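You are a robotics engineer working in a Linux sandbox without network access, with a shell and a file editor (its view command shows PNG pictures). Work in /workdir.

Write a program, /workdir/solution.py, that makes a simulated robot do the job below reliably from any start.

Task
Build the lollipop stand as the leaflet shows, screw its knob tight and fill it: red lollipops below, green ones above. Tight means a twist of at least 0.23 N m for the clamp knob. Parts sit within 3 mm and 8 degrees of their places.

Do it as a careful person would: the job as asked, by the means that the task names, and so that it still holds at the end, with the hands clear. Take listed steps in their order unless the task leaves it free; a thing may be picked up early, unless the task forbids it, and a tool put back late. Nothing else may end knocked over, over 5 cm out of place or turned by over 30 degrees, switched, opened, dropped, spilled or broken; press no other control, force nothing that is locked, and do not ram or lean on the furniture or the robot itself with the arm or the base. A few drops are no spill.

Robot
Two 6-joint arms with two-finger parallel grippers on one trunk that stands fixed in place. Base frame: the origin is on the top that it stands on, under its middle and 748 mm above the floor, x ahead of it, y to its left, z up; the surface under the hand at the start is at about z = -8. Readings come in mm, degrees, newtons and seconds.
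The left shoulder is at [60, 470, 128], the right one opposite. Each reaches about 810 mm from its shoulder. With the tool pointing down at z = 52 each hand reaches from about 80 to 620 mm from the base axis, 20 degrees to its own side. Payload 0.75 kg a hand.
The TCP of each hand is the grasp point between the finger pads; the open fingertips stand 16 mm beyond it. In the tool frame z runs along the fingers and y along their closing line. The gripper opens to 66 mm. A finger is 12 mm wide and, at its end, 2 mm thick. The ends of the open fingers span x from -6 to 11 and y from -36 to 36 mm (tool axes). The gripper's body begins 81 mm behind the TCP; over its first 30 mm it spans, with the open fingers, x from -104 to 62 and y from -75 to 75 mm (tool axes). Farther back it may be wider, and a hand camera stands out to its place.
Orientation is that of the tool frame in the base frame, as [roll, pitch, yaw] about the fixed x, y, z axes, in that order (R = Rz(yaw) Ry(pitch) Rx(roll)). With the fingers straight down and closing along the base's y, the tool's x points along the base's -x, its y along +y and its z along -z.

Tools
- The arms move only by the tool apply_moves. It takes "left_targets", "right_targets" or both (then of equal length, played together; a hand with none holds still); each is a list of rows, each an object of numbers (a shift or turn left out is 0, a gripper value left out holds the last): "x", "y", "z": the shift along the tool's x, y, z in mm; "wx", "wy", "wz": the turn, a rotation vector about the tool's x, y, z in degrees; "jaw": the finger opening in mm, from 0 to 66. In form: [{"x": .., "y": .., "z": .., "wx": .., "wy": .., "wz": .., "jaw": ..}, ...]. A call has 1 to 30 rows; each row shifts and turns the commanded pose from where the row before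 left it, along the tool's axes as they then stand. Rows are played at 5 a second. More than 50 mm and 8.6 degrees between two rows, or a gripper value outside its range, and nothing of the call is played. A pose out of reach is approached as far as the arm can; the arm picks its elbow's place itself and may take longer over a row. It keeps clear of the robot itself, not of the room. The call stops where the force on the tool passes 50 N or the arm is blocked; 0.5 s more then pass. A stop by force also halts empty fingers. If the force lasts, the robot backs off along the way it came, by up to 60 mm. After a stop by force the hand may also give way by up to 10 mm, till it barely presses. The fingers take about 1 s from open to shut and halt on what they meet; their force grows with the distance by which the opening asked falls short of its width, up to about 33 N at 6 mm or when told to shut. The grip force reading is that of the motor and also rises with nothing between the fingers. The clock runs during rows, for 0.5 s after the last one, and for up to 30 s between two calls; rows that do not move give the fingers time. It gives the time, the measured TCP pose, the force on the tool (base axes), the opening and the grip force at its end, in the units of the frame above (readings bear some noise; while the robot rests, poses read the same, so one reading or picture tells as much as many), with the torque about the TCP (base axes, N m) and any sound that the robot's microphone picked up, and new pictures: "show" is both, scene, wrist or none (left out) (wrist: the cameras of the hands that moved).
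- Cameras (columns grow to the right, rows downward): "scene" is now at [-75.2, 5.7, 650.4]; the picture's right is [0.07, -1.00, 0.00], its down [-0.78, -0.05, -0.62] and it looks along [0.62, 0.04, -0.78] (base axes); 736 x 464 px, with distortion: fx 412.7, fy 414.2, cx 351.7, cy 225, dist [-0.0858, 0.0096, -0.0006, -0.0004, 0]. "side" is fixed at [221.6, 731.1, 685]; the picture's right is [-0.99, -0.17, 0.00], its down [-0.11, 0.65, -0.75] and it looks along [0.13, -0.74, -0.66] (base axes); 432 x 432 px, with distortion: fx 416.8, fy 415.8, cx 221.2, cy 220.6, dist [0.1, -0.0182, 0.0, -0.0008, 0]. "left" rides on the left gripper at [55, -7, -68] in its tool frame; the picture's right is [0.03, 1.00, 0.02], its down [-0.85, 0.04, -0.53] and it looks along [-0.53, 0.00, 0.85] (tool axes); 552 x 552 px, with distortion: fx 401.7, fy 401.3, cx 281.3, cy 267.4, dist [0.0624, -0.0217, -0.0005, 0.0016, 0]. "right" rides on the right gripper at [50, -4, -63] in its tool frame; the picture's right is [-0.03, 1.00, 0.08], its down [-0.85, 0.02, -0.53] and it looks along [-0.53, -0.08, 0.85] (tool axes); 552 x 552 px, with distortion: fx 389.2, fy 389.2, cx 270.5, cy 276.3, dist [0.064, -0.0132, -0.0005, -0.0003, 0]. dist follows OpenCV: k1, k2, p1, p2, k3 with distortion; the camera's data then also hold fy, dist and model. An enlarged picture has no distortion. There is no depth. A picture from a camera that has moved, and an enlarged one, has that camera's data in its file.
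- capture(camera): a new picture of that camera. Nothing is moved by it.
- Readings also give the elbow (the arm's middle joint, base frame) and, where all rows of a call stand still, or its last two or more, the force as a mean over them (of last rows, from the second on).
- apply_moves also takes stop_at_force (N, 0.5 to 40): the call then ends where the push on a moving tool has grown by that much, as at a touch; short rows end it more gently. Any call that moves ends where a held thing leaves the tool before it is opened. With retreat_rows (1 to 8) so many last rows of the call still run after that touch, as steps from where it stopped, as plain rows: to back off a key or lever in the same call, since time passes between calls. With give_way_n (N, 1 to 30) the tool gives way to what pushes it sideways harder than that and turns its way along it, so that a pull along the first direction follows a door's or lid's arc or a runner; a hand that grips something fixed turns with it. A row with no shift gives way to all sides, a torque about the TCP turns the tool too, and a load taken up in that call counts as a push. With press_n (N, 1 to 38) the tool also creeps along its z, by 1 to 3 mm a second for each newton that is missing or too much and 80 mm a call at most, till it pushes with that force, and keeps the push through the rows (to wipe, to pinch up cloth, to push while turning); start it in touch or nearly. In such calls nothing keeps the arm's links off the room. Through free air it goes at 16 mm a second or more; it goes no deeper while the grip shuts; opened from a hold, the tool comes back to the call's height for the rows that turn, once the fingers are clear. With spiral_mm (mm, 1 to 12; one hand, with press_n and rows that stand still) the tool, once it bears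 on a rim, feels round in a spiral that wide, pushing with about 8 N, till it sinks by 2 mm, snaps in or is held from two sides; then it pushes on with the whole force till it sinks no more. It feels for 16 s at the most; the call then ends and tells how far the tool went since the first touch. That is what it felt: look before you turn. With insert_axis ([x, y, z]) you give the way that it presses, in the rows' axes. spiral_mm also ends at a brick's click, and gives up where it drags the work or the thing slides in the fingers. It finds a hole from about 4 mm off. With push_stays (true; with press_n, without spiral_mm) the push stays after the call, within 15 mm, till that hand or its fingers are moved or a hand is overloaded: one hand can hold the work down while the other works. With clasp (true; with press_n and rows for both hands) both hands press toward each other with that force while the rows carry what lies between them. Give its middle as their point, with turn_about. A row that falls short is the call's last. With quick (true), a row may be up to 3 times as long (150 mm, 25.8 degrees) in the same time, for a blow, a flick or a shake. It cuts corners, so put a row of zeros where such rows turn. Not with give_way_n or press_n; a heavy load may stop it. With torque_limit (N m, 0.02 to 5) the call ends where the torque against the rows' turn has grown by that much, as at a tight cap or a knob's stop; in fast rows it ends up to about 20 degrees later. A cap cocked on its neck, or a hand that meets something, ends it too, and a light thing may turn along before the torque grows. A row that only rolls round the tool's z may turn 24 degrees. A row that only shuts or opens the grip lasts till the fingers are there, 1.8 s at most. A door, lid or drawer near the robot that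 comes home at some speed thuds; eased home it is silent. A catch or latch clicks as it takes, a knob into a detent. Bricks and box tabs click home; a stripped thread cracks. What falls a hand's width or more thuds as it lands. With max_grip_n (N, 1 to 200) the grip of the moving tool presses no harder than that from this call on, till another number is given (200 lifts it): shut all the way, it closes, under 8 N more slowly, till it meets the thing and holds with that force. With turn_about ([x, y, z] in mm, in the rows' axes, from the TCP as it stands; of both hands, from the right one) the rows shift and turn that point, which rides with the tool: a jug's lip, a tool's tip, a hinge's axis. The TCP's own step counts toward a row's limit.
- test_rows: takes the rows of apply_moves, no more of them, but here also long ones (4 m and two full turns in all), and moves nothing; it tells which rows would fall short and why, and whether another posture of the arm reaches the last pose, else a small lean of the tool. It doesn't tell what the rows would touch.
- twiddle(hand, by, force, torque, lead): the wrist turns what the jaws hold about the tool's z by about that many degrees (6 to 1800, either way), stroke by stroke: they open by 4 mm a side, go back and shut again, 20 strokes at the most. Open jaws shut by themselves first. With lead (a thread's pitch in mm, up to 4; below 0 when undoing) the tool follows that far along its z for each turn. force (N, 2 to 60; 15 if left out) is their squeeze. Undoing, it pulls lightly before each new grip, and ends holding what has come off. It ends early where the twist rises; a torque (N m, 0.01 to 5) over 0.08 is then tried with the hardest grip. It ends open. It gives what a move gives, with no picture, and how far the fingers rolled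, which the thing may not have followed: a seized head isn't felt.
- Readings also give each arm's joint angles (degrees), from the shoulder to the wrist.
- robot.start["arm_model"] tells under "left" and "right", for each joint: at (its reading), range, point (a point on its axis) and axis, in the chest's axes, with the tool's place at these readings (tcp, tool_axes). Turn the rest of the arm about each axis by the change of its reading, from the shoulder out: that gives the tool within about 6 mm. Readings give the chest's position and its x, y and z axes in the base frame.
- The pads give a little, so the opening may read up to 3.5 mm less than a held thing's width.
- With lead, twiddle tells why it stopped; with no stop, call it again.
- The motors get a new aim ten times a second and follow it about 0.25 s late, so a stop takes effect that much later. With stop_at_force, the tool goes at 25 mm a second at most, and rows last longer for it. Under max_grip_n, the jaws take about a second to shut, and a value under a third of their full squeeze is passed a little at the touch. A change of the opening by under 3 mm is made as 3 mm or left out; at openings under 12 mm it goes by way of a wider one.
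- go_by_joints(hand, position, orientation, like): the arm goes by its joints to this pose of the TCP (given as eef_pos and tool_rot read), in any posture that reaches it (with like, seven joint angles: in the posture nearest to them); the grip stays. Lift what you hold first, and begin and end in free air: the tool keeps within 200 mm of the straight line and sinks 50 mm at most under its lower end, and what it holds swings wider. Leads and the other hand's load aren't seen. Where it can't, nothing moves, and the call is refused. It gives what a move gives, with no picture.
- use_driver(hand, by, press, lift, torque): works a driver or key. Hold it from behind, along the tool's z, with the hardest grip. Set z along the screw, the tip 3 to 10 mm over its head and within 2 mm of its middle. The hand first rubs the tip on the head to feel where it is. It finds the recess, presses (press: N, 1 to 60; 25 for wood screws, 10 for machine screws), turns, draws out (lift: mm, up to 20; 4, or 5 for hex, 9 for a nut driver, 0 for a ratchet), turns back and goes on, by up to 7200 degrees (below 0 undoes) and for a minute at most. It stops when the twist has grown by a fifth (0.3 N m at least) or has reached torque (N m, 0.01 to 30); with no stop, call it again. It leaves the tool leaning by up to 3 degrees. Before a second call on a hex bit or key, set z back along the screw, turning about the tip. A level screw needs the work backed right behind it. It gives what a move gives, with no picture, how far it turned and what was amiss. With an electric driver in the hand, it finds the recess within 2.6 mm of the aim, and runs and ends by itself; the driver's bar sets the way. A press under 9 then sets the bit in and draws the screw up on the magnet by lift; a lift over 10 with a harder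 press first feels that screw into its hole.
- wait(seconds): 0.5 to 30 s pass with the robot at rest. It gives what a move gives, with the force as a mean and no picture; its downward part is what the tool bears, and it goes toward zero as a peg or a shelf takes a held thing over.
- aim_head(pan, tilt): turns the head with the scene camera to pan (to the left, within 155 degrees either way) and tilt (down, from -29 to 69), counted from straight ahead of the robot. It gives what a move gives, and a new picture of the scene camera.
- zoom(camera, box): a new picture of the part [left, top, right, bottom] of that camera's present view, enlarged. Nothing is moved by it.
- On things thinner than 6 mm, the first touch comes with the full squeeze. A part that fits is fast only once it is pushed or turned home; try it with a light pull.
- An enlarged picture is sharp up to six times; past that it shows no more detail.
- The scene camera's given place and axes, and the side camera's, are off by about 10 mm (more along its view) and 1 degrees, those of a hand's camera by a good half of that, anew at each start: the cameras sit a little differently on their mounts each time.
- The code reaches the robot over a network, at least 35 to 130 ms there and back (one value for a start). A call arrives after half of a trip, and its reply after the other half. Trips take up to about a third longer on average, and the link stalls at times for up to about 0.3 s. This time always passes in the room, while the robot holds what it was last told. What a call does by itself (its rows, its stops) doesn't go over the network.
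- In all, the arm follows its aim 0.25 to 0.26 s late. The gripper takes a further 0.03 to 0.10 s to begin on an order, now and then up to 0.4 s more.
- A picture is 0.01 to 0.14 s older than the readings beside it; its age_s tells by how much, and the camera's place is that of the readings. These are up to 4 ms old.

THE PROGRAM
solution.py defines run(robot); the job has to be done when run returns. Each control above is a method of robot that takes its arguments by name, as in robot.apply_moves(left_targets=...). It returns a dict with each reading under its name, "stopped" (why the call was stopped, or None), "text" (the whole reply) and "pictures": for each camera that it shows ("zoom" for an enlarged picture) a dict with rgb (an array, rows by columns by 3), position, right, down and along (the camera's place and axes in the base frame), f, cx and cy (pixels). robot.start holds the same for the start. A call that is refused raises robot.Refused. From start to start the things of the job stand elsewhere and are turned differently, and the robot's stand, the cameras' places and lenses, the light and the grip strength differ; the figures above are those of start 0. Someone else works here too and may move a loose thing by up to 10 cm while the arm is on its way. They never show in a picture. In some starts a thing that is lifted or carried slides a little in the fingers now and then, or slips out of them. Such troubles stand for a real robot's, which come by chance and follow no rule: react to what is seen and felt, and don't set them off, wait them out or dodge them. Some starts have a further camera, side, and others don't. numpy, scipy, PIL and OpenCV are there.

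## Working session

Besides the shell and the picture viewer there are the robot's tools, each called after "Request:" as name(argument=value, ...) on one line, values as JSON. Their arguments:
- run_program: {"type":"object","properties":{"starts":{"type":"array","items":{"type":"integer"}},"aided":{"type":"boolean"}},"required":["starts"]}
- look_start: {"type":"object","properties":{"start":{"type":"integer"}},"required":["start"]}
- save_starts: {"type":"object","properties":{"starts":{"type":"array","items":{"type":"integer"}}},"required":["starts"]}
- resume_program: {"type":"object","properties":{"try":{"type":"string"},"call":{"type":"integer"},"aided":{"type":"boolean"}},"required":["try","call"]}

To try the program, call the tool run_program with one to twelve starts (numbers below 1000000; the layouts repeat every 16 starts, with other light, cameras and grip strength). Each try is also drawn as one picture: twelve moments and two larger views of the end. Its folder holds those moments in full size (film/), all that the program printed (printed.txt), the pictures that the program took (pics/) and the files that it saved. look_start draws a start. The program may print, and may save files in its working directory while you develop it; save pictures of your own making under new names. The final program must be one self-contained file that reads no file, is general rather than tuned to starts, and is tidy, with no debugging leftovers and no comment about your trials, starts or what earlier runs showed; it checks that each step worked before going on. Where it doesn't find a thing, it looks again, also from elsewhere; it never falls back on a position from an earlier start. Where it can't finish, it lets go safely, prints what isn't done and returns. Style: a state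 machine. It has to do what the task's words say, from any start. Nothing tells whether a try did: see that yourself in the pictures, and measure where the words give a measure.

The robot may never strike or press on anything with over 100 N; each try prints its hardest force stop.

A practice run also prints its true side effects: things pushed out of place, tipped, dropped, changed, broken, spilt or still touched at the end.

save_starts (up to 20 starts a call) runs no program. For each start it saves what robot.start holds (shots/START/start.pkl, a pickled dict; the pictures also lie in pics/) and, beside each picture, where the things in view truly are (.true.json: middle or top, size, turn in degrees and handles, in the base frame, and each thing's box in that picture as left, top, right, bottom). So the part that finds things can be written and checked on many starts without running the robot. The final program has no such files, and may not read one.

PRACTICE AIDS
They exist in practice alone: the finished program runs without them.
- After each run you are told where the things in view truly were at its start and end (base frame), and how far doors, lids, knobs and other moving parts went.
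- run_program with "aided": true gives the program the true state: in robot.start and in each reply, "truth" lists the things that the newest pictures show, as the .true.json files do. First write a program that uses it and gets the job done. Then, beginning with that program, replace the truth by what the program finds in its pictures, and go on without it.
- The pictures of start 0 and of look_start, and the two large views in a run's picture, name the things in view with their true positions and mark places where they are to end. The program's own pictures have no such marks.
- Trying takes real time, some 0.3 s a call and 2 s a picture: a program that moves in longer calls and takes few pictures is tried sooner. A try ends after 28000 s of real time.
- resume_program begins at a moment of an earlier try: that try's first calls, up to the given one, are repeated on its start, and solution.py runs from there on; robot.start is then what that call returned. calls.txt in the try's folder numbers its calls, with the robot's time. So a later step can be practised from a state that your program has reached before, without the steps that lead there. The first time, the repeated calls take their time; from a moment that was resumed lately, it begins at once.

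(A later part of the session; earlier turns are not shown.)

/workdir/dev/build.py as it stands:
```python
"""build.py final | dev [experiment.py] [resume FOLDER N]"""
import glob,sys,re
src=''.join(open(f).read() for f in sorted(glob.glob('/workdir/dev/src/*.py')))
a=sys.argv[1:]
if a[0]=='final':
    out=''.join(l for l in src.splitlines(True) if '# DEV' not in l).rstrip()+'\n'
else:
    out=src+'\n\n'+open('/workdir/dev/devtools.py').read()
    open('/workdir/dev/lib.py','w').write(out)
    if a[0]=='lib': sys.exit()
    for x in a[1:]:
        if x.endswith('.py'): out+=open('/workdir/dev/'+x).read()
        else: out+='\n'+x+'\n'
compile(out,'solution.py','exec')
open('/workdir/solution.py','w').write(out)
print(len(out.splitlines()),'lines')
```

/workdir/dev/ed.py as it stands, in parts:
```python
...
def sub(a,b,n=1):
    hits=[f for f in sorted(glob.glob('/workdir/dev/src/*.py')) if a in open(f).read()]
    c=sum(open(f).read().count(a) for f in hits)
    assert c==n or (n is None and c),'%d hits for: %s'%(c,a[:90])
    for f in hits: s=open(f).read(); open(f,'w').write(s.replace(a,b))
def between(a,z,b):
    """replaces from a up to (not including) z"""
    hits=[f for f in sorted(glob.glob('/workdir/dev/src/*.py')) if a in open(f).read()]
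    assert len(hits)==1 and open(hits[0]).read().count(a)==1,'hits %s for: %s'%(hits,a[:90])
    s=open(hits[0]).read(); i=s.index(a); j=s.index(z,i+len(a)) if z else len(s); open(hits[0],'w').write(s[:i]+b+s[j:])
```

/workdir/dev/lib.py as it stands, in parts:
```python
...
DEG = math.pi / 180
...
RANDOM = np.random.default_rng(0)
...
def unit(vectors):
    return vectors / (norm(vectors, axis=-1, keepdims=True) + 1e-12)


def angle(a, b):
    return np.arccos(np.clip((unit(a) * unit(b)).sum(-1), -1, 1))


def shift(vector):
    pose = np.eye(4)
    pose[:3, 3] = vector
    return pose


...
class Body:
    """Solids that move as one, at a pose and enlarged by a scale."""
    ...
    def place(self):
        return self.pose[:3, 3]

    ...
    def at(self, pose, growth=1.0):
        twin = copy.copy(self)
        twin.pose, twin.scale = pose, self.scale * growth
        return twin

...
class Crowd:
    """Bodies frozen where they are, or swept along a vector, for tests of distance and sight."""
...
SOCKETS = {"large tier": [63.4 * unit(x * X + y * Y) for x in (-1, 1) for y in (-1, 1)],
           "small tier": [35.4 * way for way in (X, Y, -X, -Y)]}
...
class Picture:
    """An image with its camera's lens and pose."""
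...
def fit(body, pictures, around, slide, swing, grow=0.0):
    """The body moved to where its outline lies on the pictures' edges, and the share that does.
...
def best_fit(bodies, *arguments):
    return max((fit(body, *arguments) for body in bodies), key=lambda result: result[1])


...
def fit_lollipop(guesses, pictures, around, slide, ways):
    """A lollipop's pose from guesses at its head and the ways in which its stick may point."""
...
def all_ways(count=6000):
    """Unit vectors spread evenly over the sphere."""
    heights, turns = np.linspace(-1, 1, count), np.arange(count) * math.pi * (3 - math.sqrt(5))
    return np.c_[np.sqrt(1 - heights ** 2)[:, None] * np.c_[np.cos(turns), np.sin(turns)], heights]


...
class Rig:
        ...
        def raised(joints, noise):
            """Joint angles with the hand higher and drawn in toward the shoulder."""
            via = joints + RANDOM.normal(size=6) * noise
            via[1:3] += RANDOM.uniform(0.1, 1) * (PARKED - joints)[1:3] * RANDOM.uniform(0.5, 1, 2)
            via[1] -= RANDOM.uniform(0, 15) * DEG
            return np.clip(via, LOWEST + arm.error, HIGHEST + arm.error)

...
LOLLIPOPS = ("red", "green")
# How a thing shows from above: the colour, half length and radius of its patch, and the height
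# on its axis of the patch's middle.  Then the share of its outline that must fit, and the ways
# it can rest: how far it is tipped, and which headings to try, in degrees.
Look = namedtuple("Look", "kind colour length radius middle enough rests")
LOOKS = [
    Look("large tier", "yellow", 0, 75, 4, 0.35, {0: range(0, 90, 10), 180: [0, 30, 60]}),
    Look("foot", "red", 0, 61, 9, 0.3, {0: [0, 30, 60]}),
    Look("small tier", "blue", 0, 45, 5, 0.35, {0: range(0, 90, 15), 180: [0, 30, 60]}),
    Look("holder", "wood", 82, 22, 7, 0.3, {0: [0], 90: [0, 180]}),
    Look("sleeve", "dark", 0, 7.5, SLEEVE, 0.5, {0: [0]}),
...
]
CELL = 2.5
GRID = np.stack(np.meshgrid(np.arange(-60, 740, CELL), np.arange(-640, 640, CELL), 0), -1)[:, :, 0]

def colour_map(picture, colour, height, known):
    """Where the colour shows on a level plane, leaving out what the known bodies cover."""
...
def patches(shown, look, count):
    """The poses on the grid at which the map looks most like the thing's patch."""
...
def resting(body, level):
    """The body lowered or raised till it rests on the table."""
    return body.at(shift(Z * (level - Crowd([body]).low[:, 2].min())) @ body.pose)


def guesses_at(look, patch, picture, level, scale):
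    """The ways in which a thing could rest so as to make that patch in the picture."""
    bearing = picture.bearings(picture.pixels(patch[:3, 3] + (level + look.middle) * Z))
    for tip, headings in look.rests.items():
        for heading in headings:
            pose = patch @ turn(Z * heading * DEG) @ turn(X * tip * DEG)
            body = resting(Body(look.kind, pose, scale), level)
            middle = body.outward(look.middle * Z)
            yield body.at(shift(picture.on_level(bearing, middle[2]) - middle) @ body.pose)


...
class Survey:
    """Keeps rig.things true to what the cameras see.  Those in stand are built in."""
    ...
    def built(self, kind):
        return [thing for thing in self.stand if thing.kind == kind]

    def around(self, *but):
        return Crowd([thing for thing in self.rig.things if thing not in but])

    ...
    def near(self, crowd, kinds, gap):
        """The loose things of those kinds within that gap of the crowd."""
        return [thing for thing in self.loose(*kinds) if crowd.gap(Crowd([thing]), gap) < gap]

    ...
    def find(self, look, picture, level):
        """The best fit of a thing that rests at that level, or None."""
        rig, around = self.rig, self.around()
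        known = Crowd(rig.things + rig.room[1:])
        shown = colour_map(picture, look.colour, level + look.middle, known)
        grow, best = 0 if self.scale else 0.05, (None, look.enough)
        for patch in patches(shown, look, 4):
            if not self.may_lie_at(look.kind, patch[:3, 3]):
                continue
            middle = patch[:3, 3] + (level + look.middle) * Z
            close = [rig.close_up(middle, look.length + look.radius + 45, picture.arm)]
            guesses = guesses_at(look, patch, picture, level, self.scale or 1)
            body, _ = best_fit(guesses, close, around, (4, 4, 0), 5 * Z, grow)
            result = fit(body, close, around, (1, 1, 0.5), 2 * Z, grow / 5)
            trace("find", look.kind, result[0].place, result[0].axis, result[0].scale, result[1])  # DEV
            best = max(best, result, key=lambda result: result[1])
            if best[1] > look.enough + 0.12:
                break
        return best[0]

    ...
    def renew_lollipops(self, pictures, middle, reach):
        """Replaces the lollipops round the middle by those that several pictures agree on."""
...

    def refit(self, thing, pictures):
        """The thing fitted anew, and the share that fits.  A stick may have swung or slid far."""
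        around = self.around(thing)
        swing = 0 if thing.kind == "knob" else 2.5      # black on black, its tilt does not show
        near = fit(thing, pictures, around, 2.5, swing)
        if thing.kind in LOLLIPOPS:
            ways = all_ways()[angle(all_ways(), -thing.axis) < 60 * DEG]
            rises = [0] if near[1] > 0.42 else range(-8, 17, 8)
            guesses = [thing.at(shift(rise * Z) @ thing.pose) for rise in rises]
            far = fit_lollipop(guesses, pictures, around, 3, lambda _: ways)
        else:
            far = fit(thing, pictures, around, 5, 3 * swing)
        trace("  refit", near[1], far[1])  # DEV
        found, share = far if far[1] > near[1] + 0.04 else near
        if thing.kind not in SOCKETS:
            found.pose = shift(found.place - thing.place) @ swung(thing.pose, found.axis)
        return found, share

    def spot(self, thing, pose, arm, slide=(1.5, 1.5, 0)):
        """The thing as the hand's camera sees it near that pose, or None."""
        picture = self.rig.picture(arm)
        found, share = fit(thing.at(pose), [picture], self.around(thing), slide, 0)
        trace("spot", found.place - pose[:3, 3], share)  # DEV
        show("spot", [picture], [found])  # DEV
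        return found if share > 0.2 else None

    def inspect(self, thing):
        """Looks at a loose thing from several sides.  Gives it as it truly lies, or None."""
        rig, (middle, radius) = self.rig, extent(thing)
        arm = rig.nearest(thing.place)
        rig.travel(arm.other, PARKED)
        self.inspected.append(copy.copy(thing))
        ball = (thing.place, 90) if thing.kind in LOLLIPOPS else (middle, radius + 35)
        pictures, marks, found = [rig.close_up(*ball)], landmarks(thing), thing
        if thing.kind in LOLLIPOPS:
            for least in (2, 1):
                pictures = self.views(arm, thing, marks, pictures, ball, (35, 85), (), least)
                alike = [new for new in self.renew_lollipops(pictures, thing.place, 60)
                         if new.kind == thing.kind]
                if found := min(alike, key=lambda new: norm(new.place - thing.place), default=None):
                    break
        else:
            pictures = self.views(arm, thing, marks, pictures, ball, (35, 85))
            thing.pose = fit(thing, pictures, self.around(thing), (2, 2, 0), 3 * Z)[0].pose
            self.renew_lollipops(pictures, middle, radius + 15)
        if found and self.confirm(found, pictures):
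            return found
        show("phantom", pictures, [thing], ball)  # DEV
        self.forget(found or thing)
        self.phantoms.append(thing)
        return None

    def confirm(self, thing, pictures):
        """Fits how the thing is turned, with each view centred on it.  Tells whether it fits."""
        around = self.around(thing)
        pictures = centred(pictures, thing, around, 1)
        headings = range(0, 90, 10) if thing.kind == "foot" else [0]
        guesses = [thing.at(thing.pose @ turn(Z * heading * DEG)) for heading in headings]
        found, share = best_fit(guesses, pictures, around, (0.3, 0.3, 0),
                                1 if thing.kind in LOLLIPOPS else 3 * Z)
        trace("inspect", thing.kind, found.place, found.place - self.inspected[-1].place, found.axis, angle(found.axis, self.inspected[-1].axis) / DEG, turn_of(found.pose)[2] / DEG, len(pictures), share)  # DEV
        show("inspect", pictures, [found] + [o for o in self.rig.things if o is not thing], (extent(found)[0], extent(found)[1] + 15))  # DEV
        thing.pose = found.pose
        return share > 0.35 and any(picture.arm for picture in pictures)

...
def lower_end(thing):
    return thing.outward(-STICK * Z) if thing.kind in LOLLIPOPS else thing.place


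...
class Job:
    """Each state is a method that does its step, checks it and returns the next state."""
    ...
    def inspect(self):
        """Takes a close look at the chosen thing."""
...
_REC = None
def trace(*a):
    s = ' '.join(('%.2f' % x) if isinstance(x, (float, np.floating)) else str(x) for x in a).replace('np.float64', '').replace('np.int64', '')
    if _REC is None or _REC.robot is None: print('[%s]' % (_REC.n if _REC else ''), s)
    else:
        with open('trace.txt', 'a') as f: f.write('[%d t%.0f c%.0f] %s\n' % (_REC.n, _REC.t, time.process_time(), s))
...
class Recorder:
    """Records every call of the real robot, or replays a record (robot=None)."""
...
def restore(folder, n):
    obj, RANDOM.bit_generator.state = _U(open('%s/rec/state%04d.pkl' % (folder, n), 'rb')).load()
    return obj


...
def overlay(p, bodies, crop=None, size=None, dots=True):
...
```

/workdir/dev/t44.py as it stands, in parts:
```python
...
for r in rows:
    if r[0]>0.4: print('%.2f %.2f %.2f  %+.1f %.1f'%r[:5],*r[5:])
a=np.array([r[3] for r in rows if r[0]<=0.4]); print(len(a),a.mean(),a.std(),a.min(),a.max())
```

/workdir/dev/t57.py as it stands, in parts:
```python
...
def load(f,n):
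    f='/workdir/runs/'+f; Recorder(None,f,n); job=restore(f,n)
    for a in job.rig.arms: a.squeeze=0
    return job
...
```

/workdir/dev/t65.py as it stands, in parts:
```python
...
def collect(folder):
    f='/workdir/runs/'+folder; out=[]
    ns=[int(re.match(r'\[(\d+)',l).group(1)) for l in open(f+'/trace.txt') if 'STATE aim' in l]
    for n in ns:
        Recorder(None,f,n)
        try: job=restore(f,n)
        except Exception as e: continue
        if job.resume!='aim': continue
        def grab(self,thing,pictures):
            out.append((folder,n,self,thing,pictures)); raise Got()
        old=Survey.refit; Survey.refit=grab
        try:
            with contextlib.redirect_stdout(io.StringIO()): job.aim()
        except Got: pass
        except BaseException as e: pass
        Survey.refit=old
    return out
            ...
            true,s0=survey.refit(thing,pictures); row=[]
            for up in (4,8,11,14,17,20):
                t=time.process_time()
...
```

```bash
cd /workdir/dev; ls ../runs/080_start208/pics | grep png | awk -F_ '$1>180 && $1<202' | tr '\n' ' '; python - <<'EOF'
import cv2,numpy as np
p='/workdir/runs/079_start208/pics/'
ims=[]
for n in (181,195,209,223):
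    im=cv2.imread(p+'%d_zoom.png'%n); print(im.shape); ims.append(cv2.resize(im[60:260,260:480],None,fx=2,fy=2,interpolation=cv2.INTER_CUBIC))
row1=np.hstack(ims); ims=[]
for n in (185,200,213,227):
    im=cv2.imread(p+'%d_zoom.png'%n); ims.append(cv2.resize(im,(440,440)))
cv2.imwrite('m.png',np.vstack([row1,np.hstack(ims)]))
EOF
```

```text
181_zoom.png 186_left.png 195_zoom.png 196_zoom.png 199_zoom.png (461, 736, 3)
(461, 736, 3)
(461, 736, 3)
(461, 736, 3)
```

View /workdir/dev/m.png

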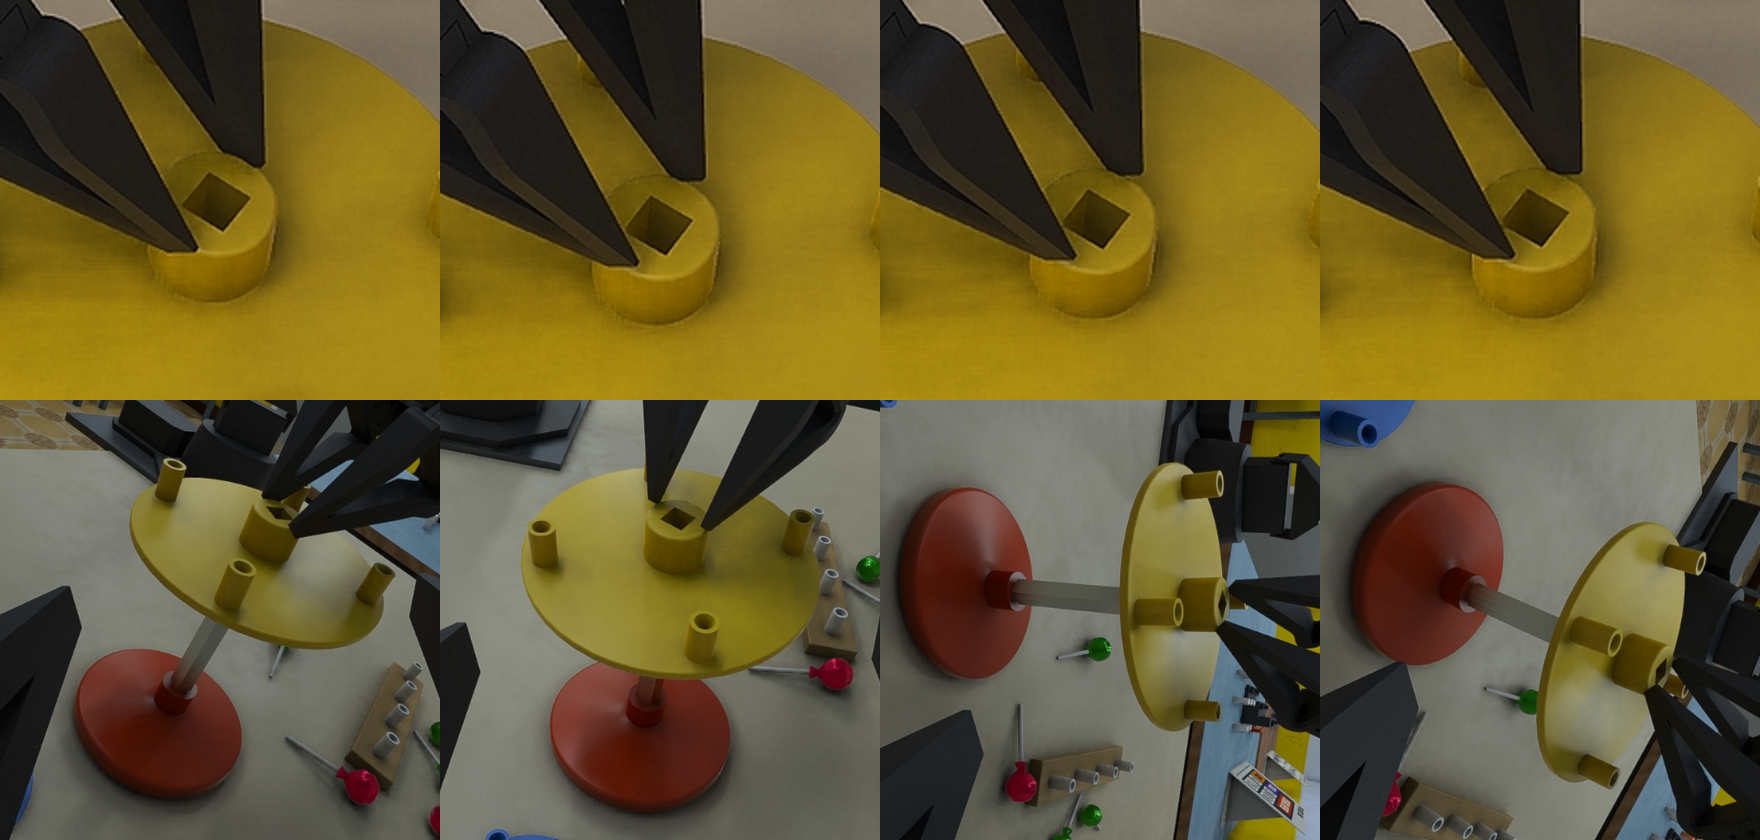

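```bash
cd /workdir/dev; cat ed.py; cp lib.py lib_old.py; cat > e.py <<'EOF'
from ed import *
f='src/70_survey.py'
s=open(f).read()
def rep(a,b):
    global s
    assert s.count(a)==1,a
    s=s.replace(a,b)
rep('''        """The thing fitted anew, and the share that fits.  A stick may have swung or slid far."""''',
    '''        """The thing fitted anew, and the share that fits.  It may have swung or slid far."""''')
rep('''        if thing.kind in LOLLIPOPS:
            ways = all_ways()[angle(all_ways(), -thing.axis) < 60 * DEG]
            rises = [0] if near[1] > 0.42 else range(-8, 17, 8)
            guesses = [thing.at(shift(rise * Z) @ thing.pose) for rise in rises]
            far = fit_lollipop(guesses, pictures, around, 3, lambda _: ways)
        else:
            far = fit(thing, pictures, around, 5, 3 * swing)
''','''        rises = [0] if near[1] > 0.5 else range(-16, 17, 8)
        guesses = [thing.at(shift(rise * Z) @ thing.pose) for rise in rises]
        if thing.kind in LOLLIPOPS:
            ways = all_ways()[angle(all_ways(), -thing.axis) < 60 * DEG]
            far = fit_lollipop(guesses, pictures, around, 3, lambda _: ways)
        else:
            far = best_fit(guesses, pictures, around, 5, 3 * swing)
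''')
open(f,'w').write(s)
EOF
python e.py; python build.py lib; export OMP_NUM_THREADS=1; time (for d in 080_start208 075_start149 075_start152 074_start147; do timeout 400 python t65.py $d > /tmp/o_$d.txt 2>&1 & done; wait); cat /tmp/o_0*.txt
```

```text
import glob
def sub(a,b,n=1):
    hits=[f for f in sorted(glob.glob('/workdir/dev/src/*.py')) if a in open(f).read()]
    c=sum(open(f).read().count(a) for f in hits)
    assert c==n or (n is None and c),'%d hits for: %s'%(c,a[:90])
    for f in hits: s=open(f).read(); open(f,'w').write(s.replace(a,b))
def between(a,z,b):
    """replaces from a up to (not including) z"""
    hits=[f for f in sorted(glob.glob('/workdir/dev/src/*.py')) if a in open(f).read()]
    assert len(hits)==1 and open(hits[0]).read().count(a)==1,'hits %s for: %s'%(hits,a[:90])
    s=open(hits[0]).read(); i=s.index(a); j=s.index(z,i+len(a)) if z else len(s); open(hits[0],'w').write(s[:i]+b+s[j:])
074_start147 202 large tier 0.47  4:  0.1   0d 0.47 0.6s |  8:  0.1   0d 0.48 0.6s | 11:  0.1   0d 0.47 0.6s | 14:  0.1   0d 0.47 0.6s | 17:  0.0   0d 0.47 0.6s | 20:  0.1   0d 0.46 0.6s
074_start147 262 sleeve     0.67  4:  0.1   1d 0.67 0.0s |  8:  0.6   1d 0.63 0.0s | 11:  0.6   1d 0.66 0.1s | 14:  0.3   1d 0.66 0.1s | 17:  0.1   1d 0.66 0.1s | 20: 41.7   3d 0.76 0.1s
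074_start147 330 small tier 0.61  4:  0.0   0d 0.62 0.2s |  8:  0.1   0d 0.62 0.2s | 11:  0.1   0d 0.62 0.2s | 14:  0.0   0d 0.61 0.5s | 17:  0.0   0d 0.60 0.5s | 20:  0.0   0d 0.60 0.5s
074_start147 390 knob       0.56  4:  0.6   0d 0.57 0.0s |  8:  0.4   0d 0.57 0.1s | 11:  0.6   0d 0.57 0.1s | 14:  0.7   0d 0.58 0.1s | 17:  0.6   0d 0.57 0.1s | 20: 35.7   0d 0.44 0.1s
074_start147 761 red        0.63  4:  0.3   0d 0.59 0.5s |  8:  3.0   2d 0.53 0.5s | 11:  2.3   1d 0.55 0.5s | 14:  4.9   3d 0.52 0.5s | 17:  0.6   0d 0.62 0.5s | 20:  3.0   1d 0.51 0.5s
074_start147 1107 green      0.69  4:  0.3   0d 0.69 0.2s |  8:  0.3   0d 0.64 0.3s | 11:  1.1   1d 0.64 0.3s | 14:  2.4   2d 0.51 0.3s | 17:  1.0   1d 0.65 0.3s | 20:  0.1   0d 0.67 0.3s
075_start149 189 large tier 0.50  4:  0.0   0d 0.51 0.2s |  8:  0.2   0d 0.50 0.5s | 11:  0.1   0d 0.51 0.5s | 14:  0.1   0d 0.49 0.5s | 17:  0.0   0d 0.50 0.5s | 20:  0.1   0d 0.50 0.4s
075_start149 273 sleeve     0.72  4:  0.1   0d 0.71 0.0s |  8:  0.2   0d 0.72 0.0s | 11:  0.2   0d 0.72 0.0s | 14:  0.1   0d 0.72 0.1s | 17:  0.1   0d 0.72 0.1s | 20: 40.4   3d 0.75 0.1s
075_start149 337 small tier 0.54  4:  0.0   0d 0.55 0.2s |  8:  0.2   0d 0.54 0.2s | 11:  0.1   0d 0.54 0.2s | 14:  0.1   0d 0.53 0.5s | 17:  0.1   0d 0.53 0.5s | 20:  0.1   0d 0.53 0.5s
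075_start149 399 knob       0.59  4:  0.2   0d 0.57 0.0s |  8:  0.4   0d 0.58 0.1s | 11:  0.2   0d 0.60 0.0s | 14:  0.1   0d 0.59 0.0s | 17:  0.2   0d 0.58 0.0s | 20:  0.1   0d 0.57 0.0s
075_start149 771 red        0.64  4:  0.3   0d 0.66 0.3s |  8:  0.5   1d 0.63 0.4s | 11:  0.6   1d 0.65 0.4s | 14:  0.5   1d 0.64 0.4s | 17:  0.8   1d 0.61 0.4s | 20:  0.3   0d 0.65 0.4s
075_start149 1097 green      0.69  4:  0.1   0d 0.70 0.3s |  8:  0.1   0d 0.73 0.3s | 11:  1.7   1d 0.60 0.3s | 14:  4.4   3d 0.50 0.3s | 17:  0.4   0d 0.70 0.3s | 20:  2.7   2d 0.55 0.3s
075_start152 150 large tier 0.56  4:  0.1   0d 0.56 0.2s |  8:  0.1   0d 0.56 0.2s | 11:  0.0   0d 0.55 0.7s | 14:  0.0   0d 0.55 0.7s | 17:  0.0   0d 0.55 0.7s | 20:  0.0   0d 0.55 0.6s
075_start152 230 sleeve     0.63  4:  0.8   0d 0.61 0.0s |  8:  0.5   1d 0.61 0.0s | 11: 40.3   6d 0.66 0.1s | 14: 40.4   6d 0.77 0.1s | 17: 40.6   5d 0.80 0.1s | 20: 41.0   5d 0.82 0.1s
075_start152 295 small tier 0.56  4:  0.1   0d 0.56 0.2s |  8:  0.1   0d 0.56 0.2s | 11:  0.1   0d 0.56 0.6s | 14:  0.1   0d 0.56 0.5s | 17:  0.1   0d 0.56 0.5s | 20:  0.1   0d 0.55 0.5s
075_start152 361 knob       0.62  4:  0.1   0d 0.61 0.0s |  8:  0.1   0d 0.62 0.1s | 11:  0.1   0d 0.61 0.1s | 14:  0.0   0d 0.62 0.1s | 17:  0.1   0d 0.62 0.1s | 20:  0.1   0d 0.62 0.1s
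075_start152 696 red        0.70  4:  0.1   0d 0.70 0.5s |  8:  0.2   0d 0.70 0.5s | 11:  0.2   0d 0.66 0.5s | 14:  0.3   0d 0.66 0.5s | 17:  0.2   0d 0.66 0.6s | 20:  0.3   0d 0.67 0.6s
075_start152 1003 green      0.66  4:  1.0   1d 0.68 0.2s |  8:  1.9   1d 0.59 0.2s | 11:  1.1   3d 0.66 0.2s | 14:  0.5   3d 0.68 0.3s | 17:  0.2   3d 0.68 0.3s | 20:  1.0  10d 0.52 0.3s
080_start208 165 large tier 0.67  4:  0.1   0d 0.67 0.2s |  8:  0.0   0d 0.67 0.2s | 11:  0.1   0d 0.66 0.2s | 14:  0.1   0d 0.67 0.5s | 17:  0.1   0d 0.66 0.5s | 20:  0.1   0d 0.67 0.5s
080_start208 233 sleeve     0.59  4:  0.3   1d 0.61 0.0s |  8:  0.6   1d 0.63 0.0s | 11: 39.5   3d 0.72 0.1s | 14: 39.5   3d 0.71 0.1s | 17: 39.5   3d 0.68 0.1s | 20: 39.5   3d 0.71 0.1s
080_start208 299 small tier 0.63  4:  0.1   0d 0.63 0.2s |  8:  0.1   0d 0.62 0.2s | 11:  0.2   0d 0.62 0.2s | 14:  0.1   0d 0.63 0.5s | 17:  0.1   0d 0.62 0.5s | 20:  0.1   0d 0.62 0.4s
080_start208 396 knob       0.55  4:  0.1   0d 0.53 0.0s |  8:  0.0   0d 0.55 0.1s | 11:  0.0   0d 0.55 0.1s | 14:  0.1   0d 0.54 0.1s | 17:  0.1   0d 0.55 0.1s | 20:  0.1   0d 0.54 0.1s
080_start208 791 red        0.68  4:  0.1   0d 0.69 0.3s |  8:  0.8   0d 0.62 0.3s | 11:  1.6   0d 0.58 0.3s | 14:  0.2   0d 0.66 0.4s | 17:  0.9  19d 0.64 0.4s | 20:  0.5   0d 0.65 0.4s
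080_start208 1059 green      0.62  4:  0.3   0d 0.63 0.3s |  8:  8.4   1d 0.44 0.3s | 11:  2.4   1d 0.51 0.3s | 14:  8.7   1d 0.46 0.3s | 17:  6.9   4d 0.46 0.3s | 20:  3.1   2d 0.50 0.3s
real	0m54.143s
user	1m40.549s
sys	0m2.591s
```

```bash
cd /workdir/dev; cat > e.py <<'EOF'
from ed import *
between('''        rises = [0] if near[1] > 0.5''','''        trace("  refit"''','''        if thing.kind in LOLLIPOPS:
            ways = all_ways()[angle(all_ways(), -thing.axis) < 60 * DEG]
            guesses = raised(thing, [0] if near[1] > 0.5 else range(-16, 17, 8))
            far = fit_lollipop(guesses, pictures, around, 3, lambda _: ways)
        else:
            far = best_fit(raised(thing, (0, -10)), pictures, around, 5, 3 * swing)
''')
sub('''def guesses_at(''','''def raised(body, rises):
    return [body.at(shift(rise * Z) @ body.pose) for rise in rises]


def guesses_at(''')
EOF
python e.py; grep -n "raised" src/*.py; sed -i 's/\braised(thing/at_heights(thing/; s/^def raised(body/def at_heights(body/' src/70_survey.py; python build.py lib
cat > t66.py <<'EOF'
# old against new refit on every recorded call
import sys,re,io,contextlib,inspect,textwrap
from lib import *
import lib
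src=open('lib_old.py').read(); i=src.index('    def refit('); j=src.index('    def spot(')
exec(textwrap.dedent(src[i:j]).replace('def refit','def old_refit'),lib.__dict__)
class Got(BaseException): pass
new_refit=Survey.refit
for folder in sys.argv[1:]:
    f='/workdir/runs/'+folder; cnt=0
    for l in open(f+'/trace.txt'):
        m=re.match(r'\[(\d+).*STATE (aim|insert|verify|check_knob)',l)
        if not m: continue
        n=int(m.group(1)); Recorder(None,f,n); job=restore(f,n); out=[]
        if job.resume!=m.group(2): continue
        def grab(self,thing,pictures):
            out.append((self,thing,pictures)); raise Got()
        Survey.refit=grab
        with contextlib.redirect_stdout(io.StringIO()):
            try: getattr(job,job.resume)()
            except BaseException as e: pass
            if not out: continue
            survey,thing,pictures=out[0]; cnt+=1
            st=RANDOM.bit_generator.state
            a,sa=lib.old_refit(survey,thing,pictures); RANDOM.bit_generator.state=st; b,sb=new_refit(survey,thing,pictures)
        d=norm(lower_end(a)-lower_end(b))
        if d>1.0: print(folder,n,job.resume,thing.kind,'old',a.place-thing.place,'%.0fd %.2f'%(angle(a.axis,thing.axis)/DEG,sa),'new',b.place-thing.place,'%.0fd %.2f'%(angle(b.axis,thing.axis)/DEG,sb),'end diff %.1f'%d,flush=True)
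    print(folder,cnt,'calls',flush=True)
EOF
export OMP_NUM_THREADS=1; time (timeout 500 python t66.py 080_start208 075_start149 075_start152 074_start147 075_start153 075_start155 074_start119 075_start161 > /tmp/a.txt 2>&1 & timeout 500 python t66.py 074_start15 074_start162 075_start151 075_start150 074_start146 075_start156 075_start157 075_start158 > /tmp/b.txt 2>&1; wait); cat /tmp/a.txt /tmp/b.txt
```

```text
src/50_rig.py:54:        def raised(joints, noise):
src/50_rig.py:65:            if free(start, first := raised(start, noise)):
src/50_rig.py:69:            if free(second := raised(goal, noise), goal):
src/70_survey.py:71:    """The body lowered or raised till it rests on the table."""
src/70_survey.py:75:def raised(body, rises):
src/70_survey.py:363:            guesses = raised(thing, [0] if near[1] > 0.5 else range(-16, 17, 8))
src/70_survey.py:366:            far = best_fit(raised(thing, (0, -10)), pictures, around, 5, 3 * swing)
src/80_planner.py:177:            raised = self.thing.at(shift(aside + 6 * Z) @ self.thing.pose)
src/80_planner.py:178:            if Crowd([raised], 45 * Z).gap(fixed, 5) > (4 if length else 0.01):
src/90_job.py:75:            raised = np.r_[arm.joints[0], PARKED[1:5], arm.joints[5]]
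src/90_job.py:76:            arm.follow([arm.joints, raised], FAST)
src/90_job.py:77:            arm.follow([raised, PARKED], FAST)
080_start208 36 calls
075_start149 37 calls
075_start152 1056 aim green old [ 0.01  0.03 -7.89] 33d 0.23 new [ -1.36   0.51 -15.93] 2d 0.27 end diff 40.3
075_start152 1319 aim green old [-0.08 -0.41 -8.19] 23d 0.30 new [ 4.46 -5.14 -5.13] 4d 0.18 end diff 16.5
075_start152 41 calls
074_start147 37 calls
075_start153 37 calls
075_start155 38 calls
074_start15 35 calls
074_start162 37 calls
075_start151 36 calls
075_start150 37 calls
074_start146 37 calls
075_start156 39 calls
real	8m20.019s
user	15m20.747s
sys	0m20.434s
```

```bash
cd /workdir/dev; cat > e.py <<'EOF'
from ed import *
sub('''# on its axis of the patch's middle.  Then the share of its outline that must fit, and the ways
# it can rest: how far it is tipped, and which headings to try, in degrees.
Look = namedtuple("Look", "kind colour length radius middle enough rests")
''','''# on its axis of the patch's middle.  Then the share of its outline that must fit, and the ways
# it can rest: how far it is tipped, which headings to try, and how far it may lean, in degrees.
Look = namedtuple("Look", "kind colour length radius middle enough rests lean", defaults=[0])
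''')
sub(''']
CELL = 2.5''',''']
LOOKS += [look._replace(lean=8) for look in LOOKS if look.kind in SOCKETS]
CELL = 2.5''')
sub('''            body = resting(Body(look.kind, pose, scale), level)
''','''            body = resting(Body(look.kind, pose, scale), level + look.radius * look.lean * DEG)
''')
sub('''            body, _ = best_fit(guesses, close, around, (4, 4, 0), 5 * Z, grow)
            result = fit(body, close, around, (1, 1, 0.5), 2 * Z, grow / 5)
''','''            swing = np.array([look.lean, look.lean, 5])
            body, _ = best_fit(guesses, close, around, (4, 4, look.lean), swing, grow)
            result = fit(body, close, around, (1, 1, 0.5 + look.lean / 3), 0.4 * swing, grow / 5)
''')
sub('''            thing.pose = fit(thing, pictures, self.around(thing), (2, 2, 0), 3 * Z)[0].pose
''','''            flat = fit(thing, pictures, self.around(thing), (2, 2, 0), 3 * Z)
            leaning = fit(thing, pictures, self.around(thing), 4, 3)
            leans = thing.kind in SOCKETS and leaning[1] > flat[1] + 0.1
            trace("leans", leans, flat[1], leaning[1], leaning[0].place - flat[0].place, leaning[0].axis)  # DEV
            thing.pose = (leaning if leans else flat)[0].pose
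''')
EOF
python e.py; python build.py lib
cat > t67.py <<'EOF'
import json
from lib import *
p='/workdir/runs/079_start208/pics/'
def pic(n):
    d=json.load(open(p+n+'.json')); d['rgb']=cv2.imread(p+n+'.png')[...,::-1]; return Picture(d)
scene,zoom=pic('238_scene'),pic('239_zoom')
scale=28.88/30.2; none=Crowd([])
foot,s=best_fit([Body('foot',shift([x,y,z]),scale) for x in (275,290) for y in (35,50) for z in (-15,-5,5)],[zoom],none,5,0)
foot,s=fit(foot,[zoom],none,2,0); print(foot.place,s); level=foot.place[2]; around=Crowd([foot])
for look in [l for l in LOOKS if l.kind=='large tier']:
  for rep in range(4):
    t=time.process_time()
    shown=colour_map(scene,look.colour,level+look.middle,around)
    patch=next(patches(shown,look,4))
    guesses=guesses_at(look,patch,scene,level,scale)
    swing=np.array([look.lean,look.lean,5])
    body,s1=best_fit(guesses,[zoom],around,(4,4,look.lean),swing,0)
    b,s2=fit(body,[zoom],around,(1,1,0.5+look.lean/3),0.4*swing,0)
    print(look.lean,patch[:3,3],b.place,b.axis,'%.2f %.2f'%(s1,s2),'%.1fs'%(time.process_time()-t))
cv2.imwrite('m.png',overlay(zoom,[b,foot]))
EOF
export OMP_NUM_THREADS=1; timeout 200 python t67.py
```

```text
[267.3   39.49 -15.9 ] 0.49037472501507673
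0 [317.5 122.5   0. ] [316.85 123.56 -15.84] [0. 0. 1.] 0.48 0.49 0.6s
0 [317.5 122.5   0. ] [316.86 123.52 -15.85] [0. 0. 1.] 0.48 0.49 0.6s
0 [317.5 122.5   0. ] [316.84 123.56 -15.87] [0. 0. 1.] 0.49 0.49 0.6s
0 [317.5 122.5   0. ] [316.88 123.6  -15.86] [0. 0. 1.] 0.48 0.49 0.6s
8 [317.5 122.5   0. ] [309.03 119.81  -4.78] [0.04 0.07 1.  ] 0.74 0.76 0.8s
8 [317.5 122.5   0. ] [309.14 119.84  -4.96] [0.04 0.07 1.  ] 0.74 0.76 0.8s
8 [317.5 122.5   0. ] [309.04 119.82  -4.82] [0.04 0.07 1.  ] 0.74 0.76 0.8s
8 [317.5 122.5   0. ] [309.06 119.8   -4.82] [0.04 0.07 1.  ] 0.74 0.76 0.8s
```

View /workdir/dev/m.png

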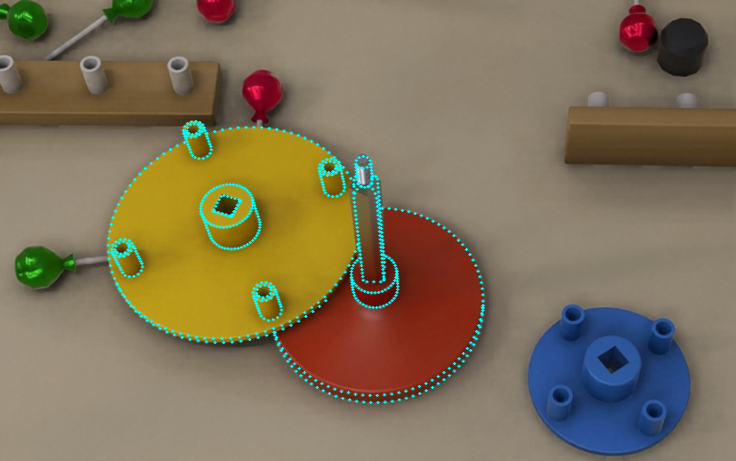

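```bash
cd /workdir/dev; cat > e.py <<'EOF'
from ed import *
between('''            flat = fit(thing, pictures, self.around(thing), (2, 2, 0)''','''            self.renew_lollipops(pictures, middle, radius + 15)''','''            thing.pose = self.as_it_rests(thing, pictures).pose
''')
sub('''    def confirm(self''','''    def as_it_rests(self, part, pictures):
        """The part fitted at its height or, where that fits a tier clearly better, leaning."""
        around, sight = self.around(part), unit(pictures[0].eye - part.place)
        level, share = fit(part, pictures, around, (2, 2, 0), 3 * Z)
        if part.kind not in SOCKETS:
            return level
        leaning, better = best_fit(moved(part, sight, (0, 15, 30)), pictures, around, 4, 5)
        trace("leans", part.kind, share, better, leaning.place - level.place, leaning.axis)  # DEV
        return leaning if better > share + 0.1 else level

    def confirm(self''')
sub('''def at_heights(body, rises):
    return [body.at(shift(rise * Z) @ body.pose) for rise in rises]
''','''def moved(body, way, lengths):
    return [body.at(shift(length * way) @ body.pose) for length in lengths]
''')
sub('at_heights(thing, ','moved(thing, Z, ',2)
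EOF
python e.py; python build.py lib
cat > t68.py <<'EOF'
import sys,re,io,contextlib
from lib import *
for folder in sys.argv[1:]:
    f='/workdir/runs/'+folder
    for l in open(f+'/trace.txt'):
        m=re.match(r'\[(\d+).*STATE (inspect)',l)
        if not m: continue
        n=int(m.group(1)); Recorder(None,f,n); job=restore(f,n)
        if job.survey.built('small tier'): break
        if job.resume!='inspect' or job.thing.kind not in SOCKETS: continue
        o=io.StringIO()
        with contextlib.redirect_stdout(o):
            try: job.inspect()
            except BaseException as e: print('leans?',repr(e))
        print(folder,*[x for x in o.getvalue().splitlines() if 'leans' in x],flush=True)
EOF
cat > x4.py <<'EOF'
def run(robot):
    job = Job(Recorder(robot))
    def cp(job):
        if job.resume == 'choose' and job.survey.built('large tier') or _REC.n > 450: raise SystemExit
    globals()['checkpoint'] = cp
    try: job.run()
    except SystemExit: pass
EOF
export OMP_NUM_THREADS=1; time (timeout 100 python t68.py 080_start208 075_start149 075_start152 074_start147 075_start153 075_start155 074_start119 075_start161 > /tmp/a.txt 2>&1 & timeout 100 python t68.py 074_start15 074_start162 075_start151 075_start150 074_start146 075_start156 075_start157 075_start158 > /tmp/b.txt 2>&1; wait); cat /tmp/a.txt /tmp/b.txt; grep -n "robot.start" src/*.py
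```

```text
080_start208 [138] leans large tier 0.66 0.73 [ 0.01  0.08 -0.56] [-0.01  0.    1.  ]
080_start208 [157] leans large tier 0.59 0.70 [ 0.26  0.25 -1.13] [-0. -0.  1.]
080_start208 [289] leans small tier 0.69 0.71 [ 0.1   0.08 -0.43] [-0. -0.  1.]
075_start149 [140] leans large tier 0.70 0.69 [-0.   -0.   -0.06] [0. 0. 1.]
075_start149 [181] leans large tier 0.64 0.66 [ 0.1   0.13 -0.55] [-0. -0.  1.]
075_start149 [329] leans small tier 0.64 0.66 [-0.01 -0.12 -0.38] [0. 0. 1.]
075_start152 [142] leans large tier 0.62 0.68 [-0.23 -0.23  0.93] [0. 0. 1.]
075_start152 [285] leans small tier 0.62 0.65 [-0.13 -0.07  0.58] [0.   0.01 1.  ]
074_start147 [141] leans large tier 0.62 0.62 [-0.01 -0.12  0.35] [-0.  0.  1.]
074_start147 [191] leans large tier 0.69 0.68 [ 0.01 -0.03  0.08] [0. 0. 1.]
074_start147 [322] leans small tier 0.70 0.70 [ 0.05 -0.02 -0.11] [-0.  0.  1.]
075_start153 [137] leans large tier 0.70 0.70 [ 0.03  0.   -0.19] [-0. -0.  1.]
075_start153 [179] leans large tier 0.66 0.66 [-0.02 -0.    0.14] [-0. -0.  1.]
075_start153 [306] leans small tier 0.56 0.66 [-0.29  0.06  0.79] [-0.  0.  1.]
075_start153 [319] leans small tier 0.60 0.67 [-0.22  0.07  0.59] [-0.  0.  1.]
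075_start155 [143] leans large tier 0.63 0.67 [ 0.02  0.04 -0.47] [ 0. -0.  1.]
075_start155 [261] leans small tier 0.69 0.68 [ 0.08 -0.01 -0.22] [-0. -0.  1.]
074_start119 [136] leans large tier 0.51 0.53 [-0.01 -0.29  0.59] [-0.01  0.01  1.  ]
074_start119 [186] leans large tier 0.55 0.55 [ 0.03 -0.11  0.18] [-0.  0.  1.]
074_start119 [234] leans large tier 0.53 0.55 [-0.03 -0.22  0.51] [-0.  0.  1.]
074_start119 [285] leans large tier 0.52 0.53 [ 0.12  0.04 -0.27] [-0.  0.  1.]
074_start119 [409] leans small tier 0.57 0.66 [ 0.23  0.18 -0.96] [-0.01 -0.    1.  ]
075_start161 [138] leans large tier 0.61 0.71 [-0.12  0.03  1.01] [ 0. -0.  1.]
075_start161 [179] leans large tier 0.67 0.73 [-0.05 -0.06  0.72] [ 0. -0.  1.]
075_start161 [297] leans small tier 0.60 0.61 [-0.01 -0.09  0.17] [-0.    0.01  1.  ]
074_start15 [141] leans large tier 0.70 0.69 [ 0.01  0.   -0.05] [-0.  0.  1.]
074_start15 [275] leans small tier 0.66 0.66 [-0.1   0.01  0.38] [0. 0. 1.]
074_start15 [299] leans small tier 0.65 0.69 [-0.04 -0.04  0.53] [-0. -0.  1.]
074_start162 [144] leans large tier 0.69 0.71 [0.01 0.04 0.38] [-0. -0.  1.]
074_start162 [197] leans large tier 0.64 0.71 [-0.05  0.04  0.71] [-0. -0.  1.]
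074_start162 [331] leans small tier 0.66 0.69 [-0.02 -0.09 -0.36] [0. 0. 1.]
075_start151 [146] leans large tier 0.64 0.65 [ 0.04 -0.04 -0.27] [-0.  0.  1.]
075_start151 [186] leans large tier 0.62 0.67 [ 0.09  0.01 -0.49] [-0. -0.  1.]
075_start151 [226] leans large tier 0.54 0.64 [ 0.2   0.06 -0.99] [-0.  0.  1.]
075_start151 [366] leans small tier 0.65 0.67 [-0.05  0.01  0.36] [-0. -0.  1.]
075_start150 [141] leans large tier 0.74 0.74 [-0.   -0.01  0.  ] [0. 0. 1.]
075_start150 [273] leans small tier 0.71 0.71 [ 0.01 -0.    0.15] [-0.  0.  1.]
074_start146 [139] leans large tier 0.64 0.68 [ 0.02 -0.   -0.48] [-0. -0.  1.]
074_start146 [186] leans large tier 0.57 0.69 [ 0.44  0.01 -1.15] [-0.01 -0.    1.  ]
074_start146 [323] leans small tier 0.62 0.62 [0.01 0.05 0.19] [-0. -0.  1.]
075_start156 [137] leans large tier 0.62 0.66 [ 0.04 -0.04 -0.57] [-0.  0.  1.]
075_start156 [189] leans large tier 0.59 0.61 [ 0.28  0.22 -0.76] [-0. -0.  1.]
075_start156 [305] leans small tier 0.58 0.65 [ 0.    0.15 -0.68] [-0. -0.  1.]
075_start157 [143] leans large tier 0.63 0.74 [ 0.13 -0.02 -0.96] [ 0. -0.  1.]
075_start157 [191] leans large tier 0.60 0.74 [ 0.19 -0.08 -1.21] [-0.  0.  1.]
075_start157 [308] leans small tier 0.74 0.73 [ 0.03 -0.   -0.05] [-0.  0.  1.]
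075_start158 [141] leans large tier 0.69 0.70 [-0.04 -0.03  0.08] [0. 0. 1.]
075_start158 [188] leans large tier 0.62 0.67 [ 0.02 -0.1   0.56] [0. 0. 1.]
075_start158 [233] leans large tier 0.62 0.72 [-0.32 -0.14  0.9 ] [0. 0. 1.]
075_start158 [364] leans small tier 0.72 0.72 [ 0.01 -0.03 -0.04] [-0.  0.  1.]
src/30_arm.py:28:        self.note(robot.start)
src/30_arm.py:31:        self.lens = Picture(robot.start["pictures"][side])
real	0m45.748s
user	1m27.093s
sys	0m0.941s
```

```bash
cd /workdir/dev; cat > x4.py <<'EOF'
def run(robot):
    robot = Recorder(robot)
    robot.start = dict(robot.start, pictures={s: robot.capture(camera=s)["pictures"][s] for s in ("left", "right")})
    job = Job(robot)
    def cp(job):
        if job.resume == 'choose' and job.survey.built('large tier') or _REC.n > 450: raise SystemExit
    globals()['checkpoint'] = cp
    try: job.run()
    except SystemExit: pass
EOF
sed -i 's/for up in (4,8,11,14,17,20)/for up in (8,14,17,20,23)/' t65.py
export OMP_NUM_THREADS=1; (for d in 080_start208 075_start152; do timeout 400 python t65.py $d > /tmp/p_$d.txt 2>&1 & done; wait); cat /tmp/p_0*.txt; python build.py dev x4.py
```

```text
075_start152 150 large tier 0.56  8:  0.1   0d 0.56 0.4s | 14:  0.0   0d 0.55 0.4s | 17:  0.0   0d 0.55 0.4s | 20:  0.0   0d 0.55 0.3s | 23:  0.0   0d 0.55 0.3s
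075_start152 230 sleeve     0.63  8:  0.3   0d 0.64 0.0s | 14:  0.4   1d 0.62 0.0s | 17:  0.5   1d 0.64 0.0s | 20:  0.6   1d 0.59 0.0s | 23: 40.5   6d 0.61 0.0s
075_start152 295 small tier 0.56  8:  0.1   0d 0.56 0.3s | 14:  0.1   0d 0.56 0.3s | 17:  0.1   0d 0.55 0.3s | 20:  0.1   0d 0.56 0.3s | 23:  0.2   0d 0.55 0.2s
075_start152 361 knob       0.62  8:  0.0   0d 0.62 0.0s | 14:  0.1   0d 0.62 0.0s | 17:  0.1   0d 0.62 0.0s | 20:  0.1   0d 0.62 0.0s | 23: 25.9   0d 0.38 0.0s
075_start152 696 red        0.70  8:  0.1   0d 0.69 0.6s | 14:  0.3   0d 0.68 0.6s | 17:  0.1   0d 0.67 0.6s | 20:  0.2   0d 0.67 0.6s | 23:  0.4   0d 0.67 0.6s
075_start152 1003 green      0.65  8:  1.9   1d 0.58 0.2s | 14:  0.5   3d 0.65 0.3s | 17:  0.3   3d 0.67 0.3s | 20:  1.1   2d 0.55 0.3s | 23:  1.8   2d 0.47 0.3s
080_start208 165 large tier 0.67  8:  0.0   0d 0.67 0.3s | 14:  0.1   0d 0.67 0.2s | 17:  0.1   0d 0.66 0.3s | 20:  0.1   0d 0.66 0.3s | 23:  0.0   0d 0.67 0.3s
080_start208 233 sleeve     0.60  8:  0.5   1d 0.63 0.1s | 14:  0.2   1d 0.61 0.1s | 17:  0.2   1d 0.61 0.1s | 20:  0.5   1d 0.62 0.0s | 23: 39.7   2d 0.64 0.0s
080_start208 299 small tier 0.63  8:  0.1   0d 0.62 0.2s | 14:  0.1   0d 0.62 0.2s | 17:  0.1   0d 0.62 0.2s | 20:  0.1   0d 0.62 0.2s | 23:  0.1   0d 0.61 0.2s
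080_start208 396 knob       0.55  8:  0.1   0d 0.54 0.0s | 14:  0.1   0d 0.54 0.0s | 17:  0.1   0d 0.53 0.0s | 20:  0.1   0d 0.53 0.0s | 23: 25.3   0d 0.29 0.0s
080_start208 791 red        0.68  8:  0.5   0d 0.64 0.3s | 14:  0.7   0d 0.62 0.3s | 17:  0.3   0d 0.67 0.4s | 20:  0.4   0d 0.65 0.3s | 23:  0.9   5d 0.54 0.4s
080_start208 1059 green      0.63  8:  6.5   3d 0.43 0.3s | 14:  4.6   3d 0.51 0.3s | 17:  6.9   4d 0.45 0.3s | 20:  3.1   1d 0.51 0.3s | 23:  5.3   3d 0.52 0.3s
2512 lines
```

Request:
resume_program(try="079_start208", call=209)

```text
start 208: the program ran to its end; ended at 508 s after 190 calls; force stops 0; side effects: none; picture: runs/081_start208/film.png
truly, at the start (base frame, mm): large tier middle [223.0, 253.0, 5.0], turned -149.0 degrees; small tier middle [241.0, -82.0, 5.0], turned 125.0 degrees; spacer sleeve middle [293.0, -345.0, 12.0], turned 152.0 degrees; red lollipop middle [525.0, 154.0, 11.0], turned 133.0 degrees; green lollipop middle [498.0, 292.0, 0.0], turned -4.0 degrees; green lollipop middle [312.0, 207.0, 0.0], turned 8.0 degrees; red lollipop middle [402.0, 118.0, 0.0], turned 114.0 degrees; green lollipop middle [215.0, -240.0, 0.0], turned -144.0 degrees; red lollipop middle [502.0, -114.0, 0.0], turned 93.0 degrees; green lollipop middle [486.0, 225.0, 0.0], turned 46.0 degrees; red lollipop middle [405.0, -285.0, 0.0], turned 123.0 degrees; clamp knob middle [464.0, -139.0, 5.0], turned -52.0 degrees; lollipop holder middle [398.0, -161.0, 12.0], turned -91.0 degrees; lollipop stand foot middle [288.0, 43.0, 63.0], turned -122.0 degrees; lollipop holder middle [432.0, 242.0, 9.0], turned -91.0 degrees; leaflet middle [645.0, 149.0, 122.0], turned -99.0 degrees
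truly, at the end (base frame, mm): large tier middle [287.0, 44.0, 42.0], turned -122.0 degrees; small tier middle [241.0, -82.0, 5.0], turned 125.0 degrees; spacer sleeve middle [293.0, -345.0, 12.0], turned 152.0 degrees; red lollipop middle [525.0, 154.0, 11.0], turned 133.0 degrees; green lollipop middle [498.0, 292.0, 0.0], turned -4.0 degrees; green lollipop middle [312.0, 207.0, 0.0], turned 7.0 degrees; red lollipop middle [402.0, 118.0, 0.0], turned 114.0 degrees; green lollipop middle [215.0, -240.0, 0.0], turned -144.0 degrees; red lollipop middle [502.0, -114.0, 0.0], turned 93.0 degrees; green lollipop middle [486.0, 225.0, 0.0], turned 46.0 degrees; red lollipop middle [405.0, -285.0, 0.0], turned 123.0 degrees; clamp knob middle [464.0, -139.0, 5.0], turned -52.0 degrees; lollipop holder middle [432.0, 242.0, 9.0], turned -91.0 degrees
```

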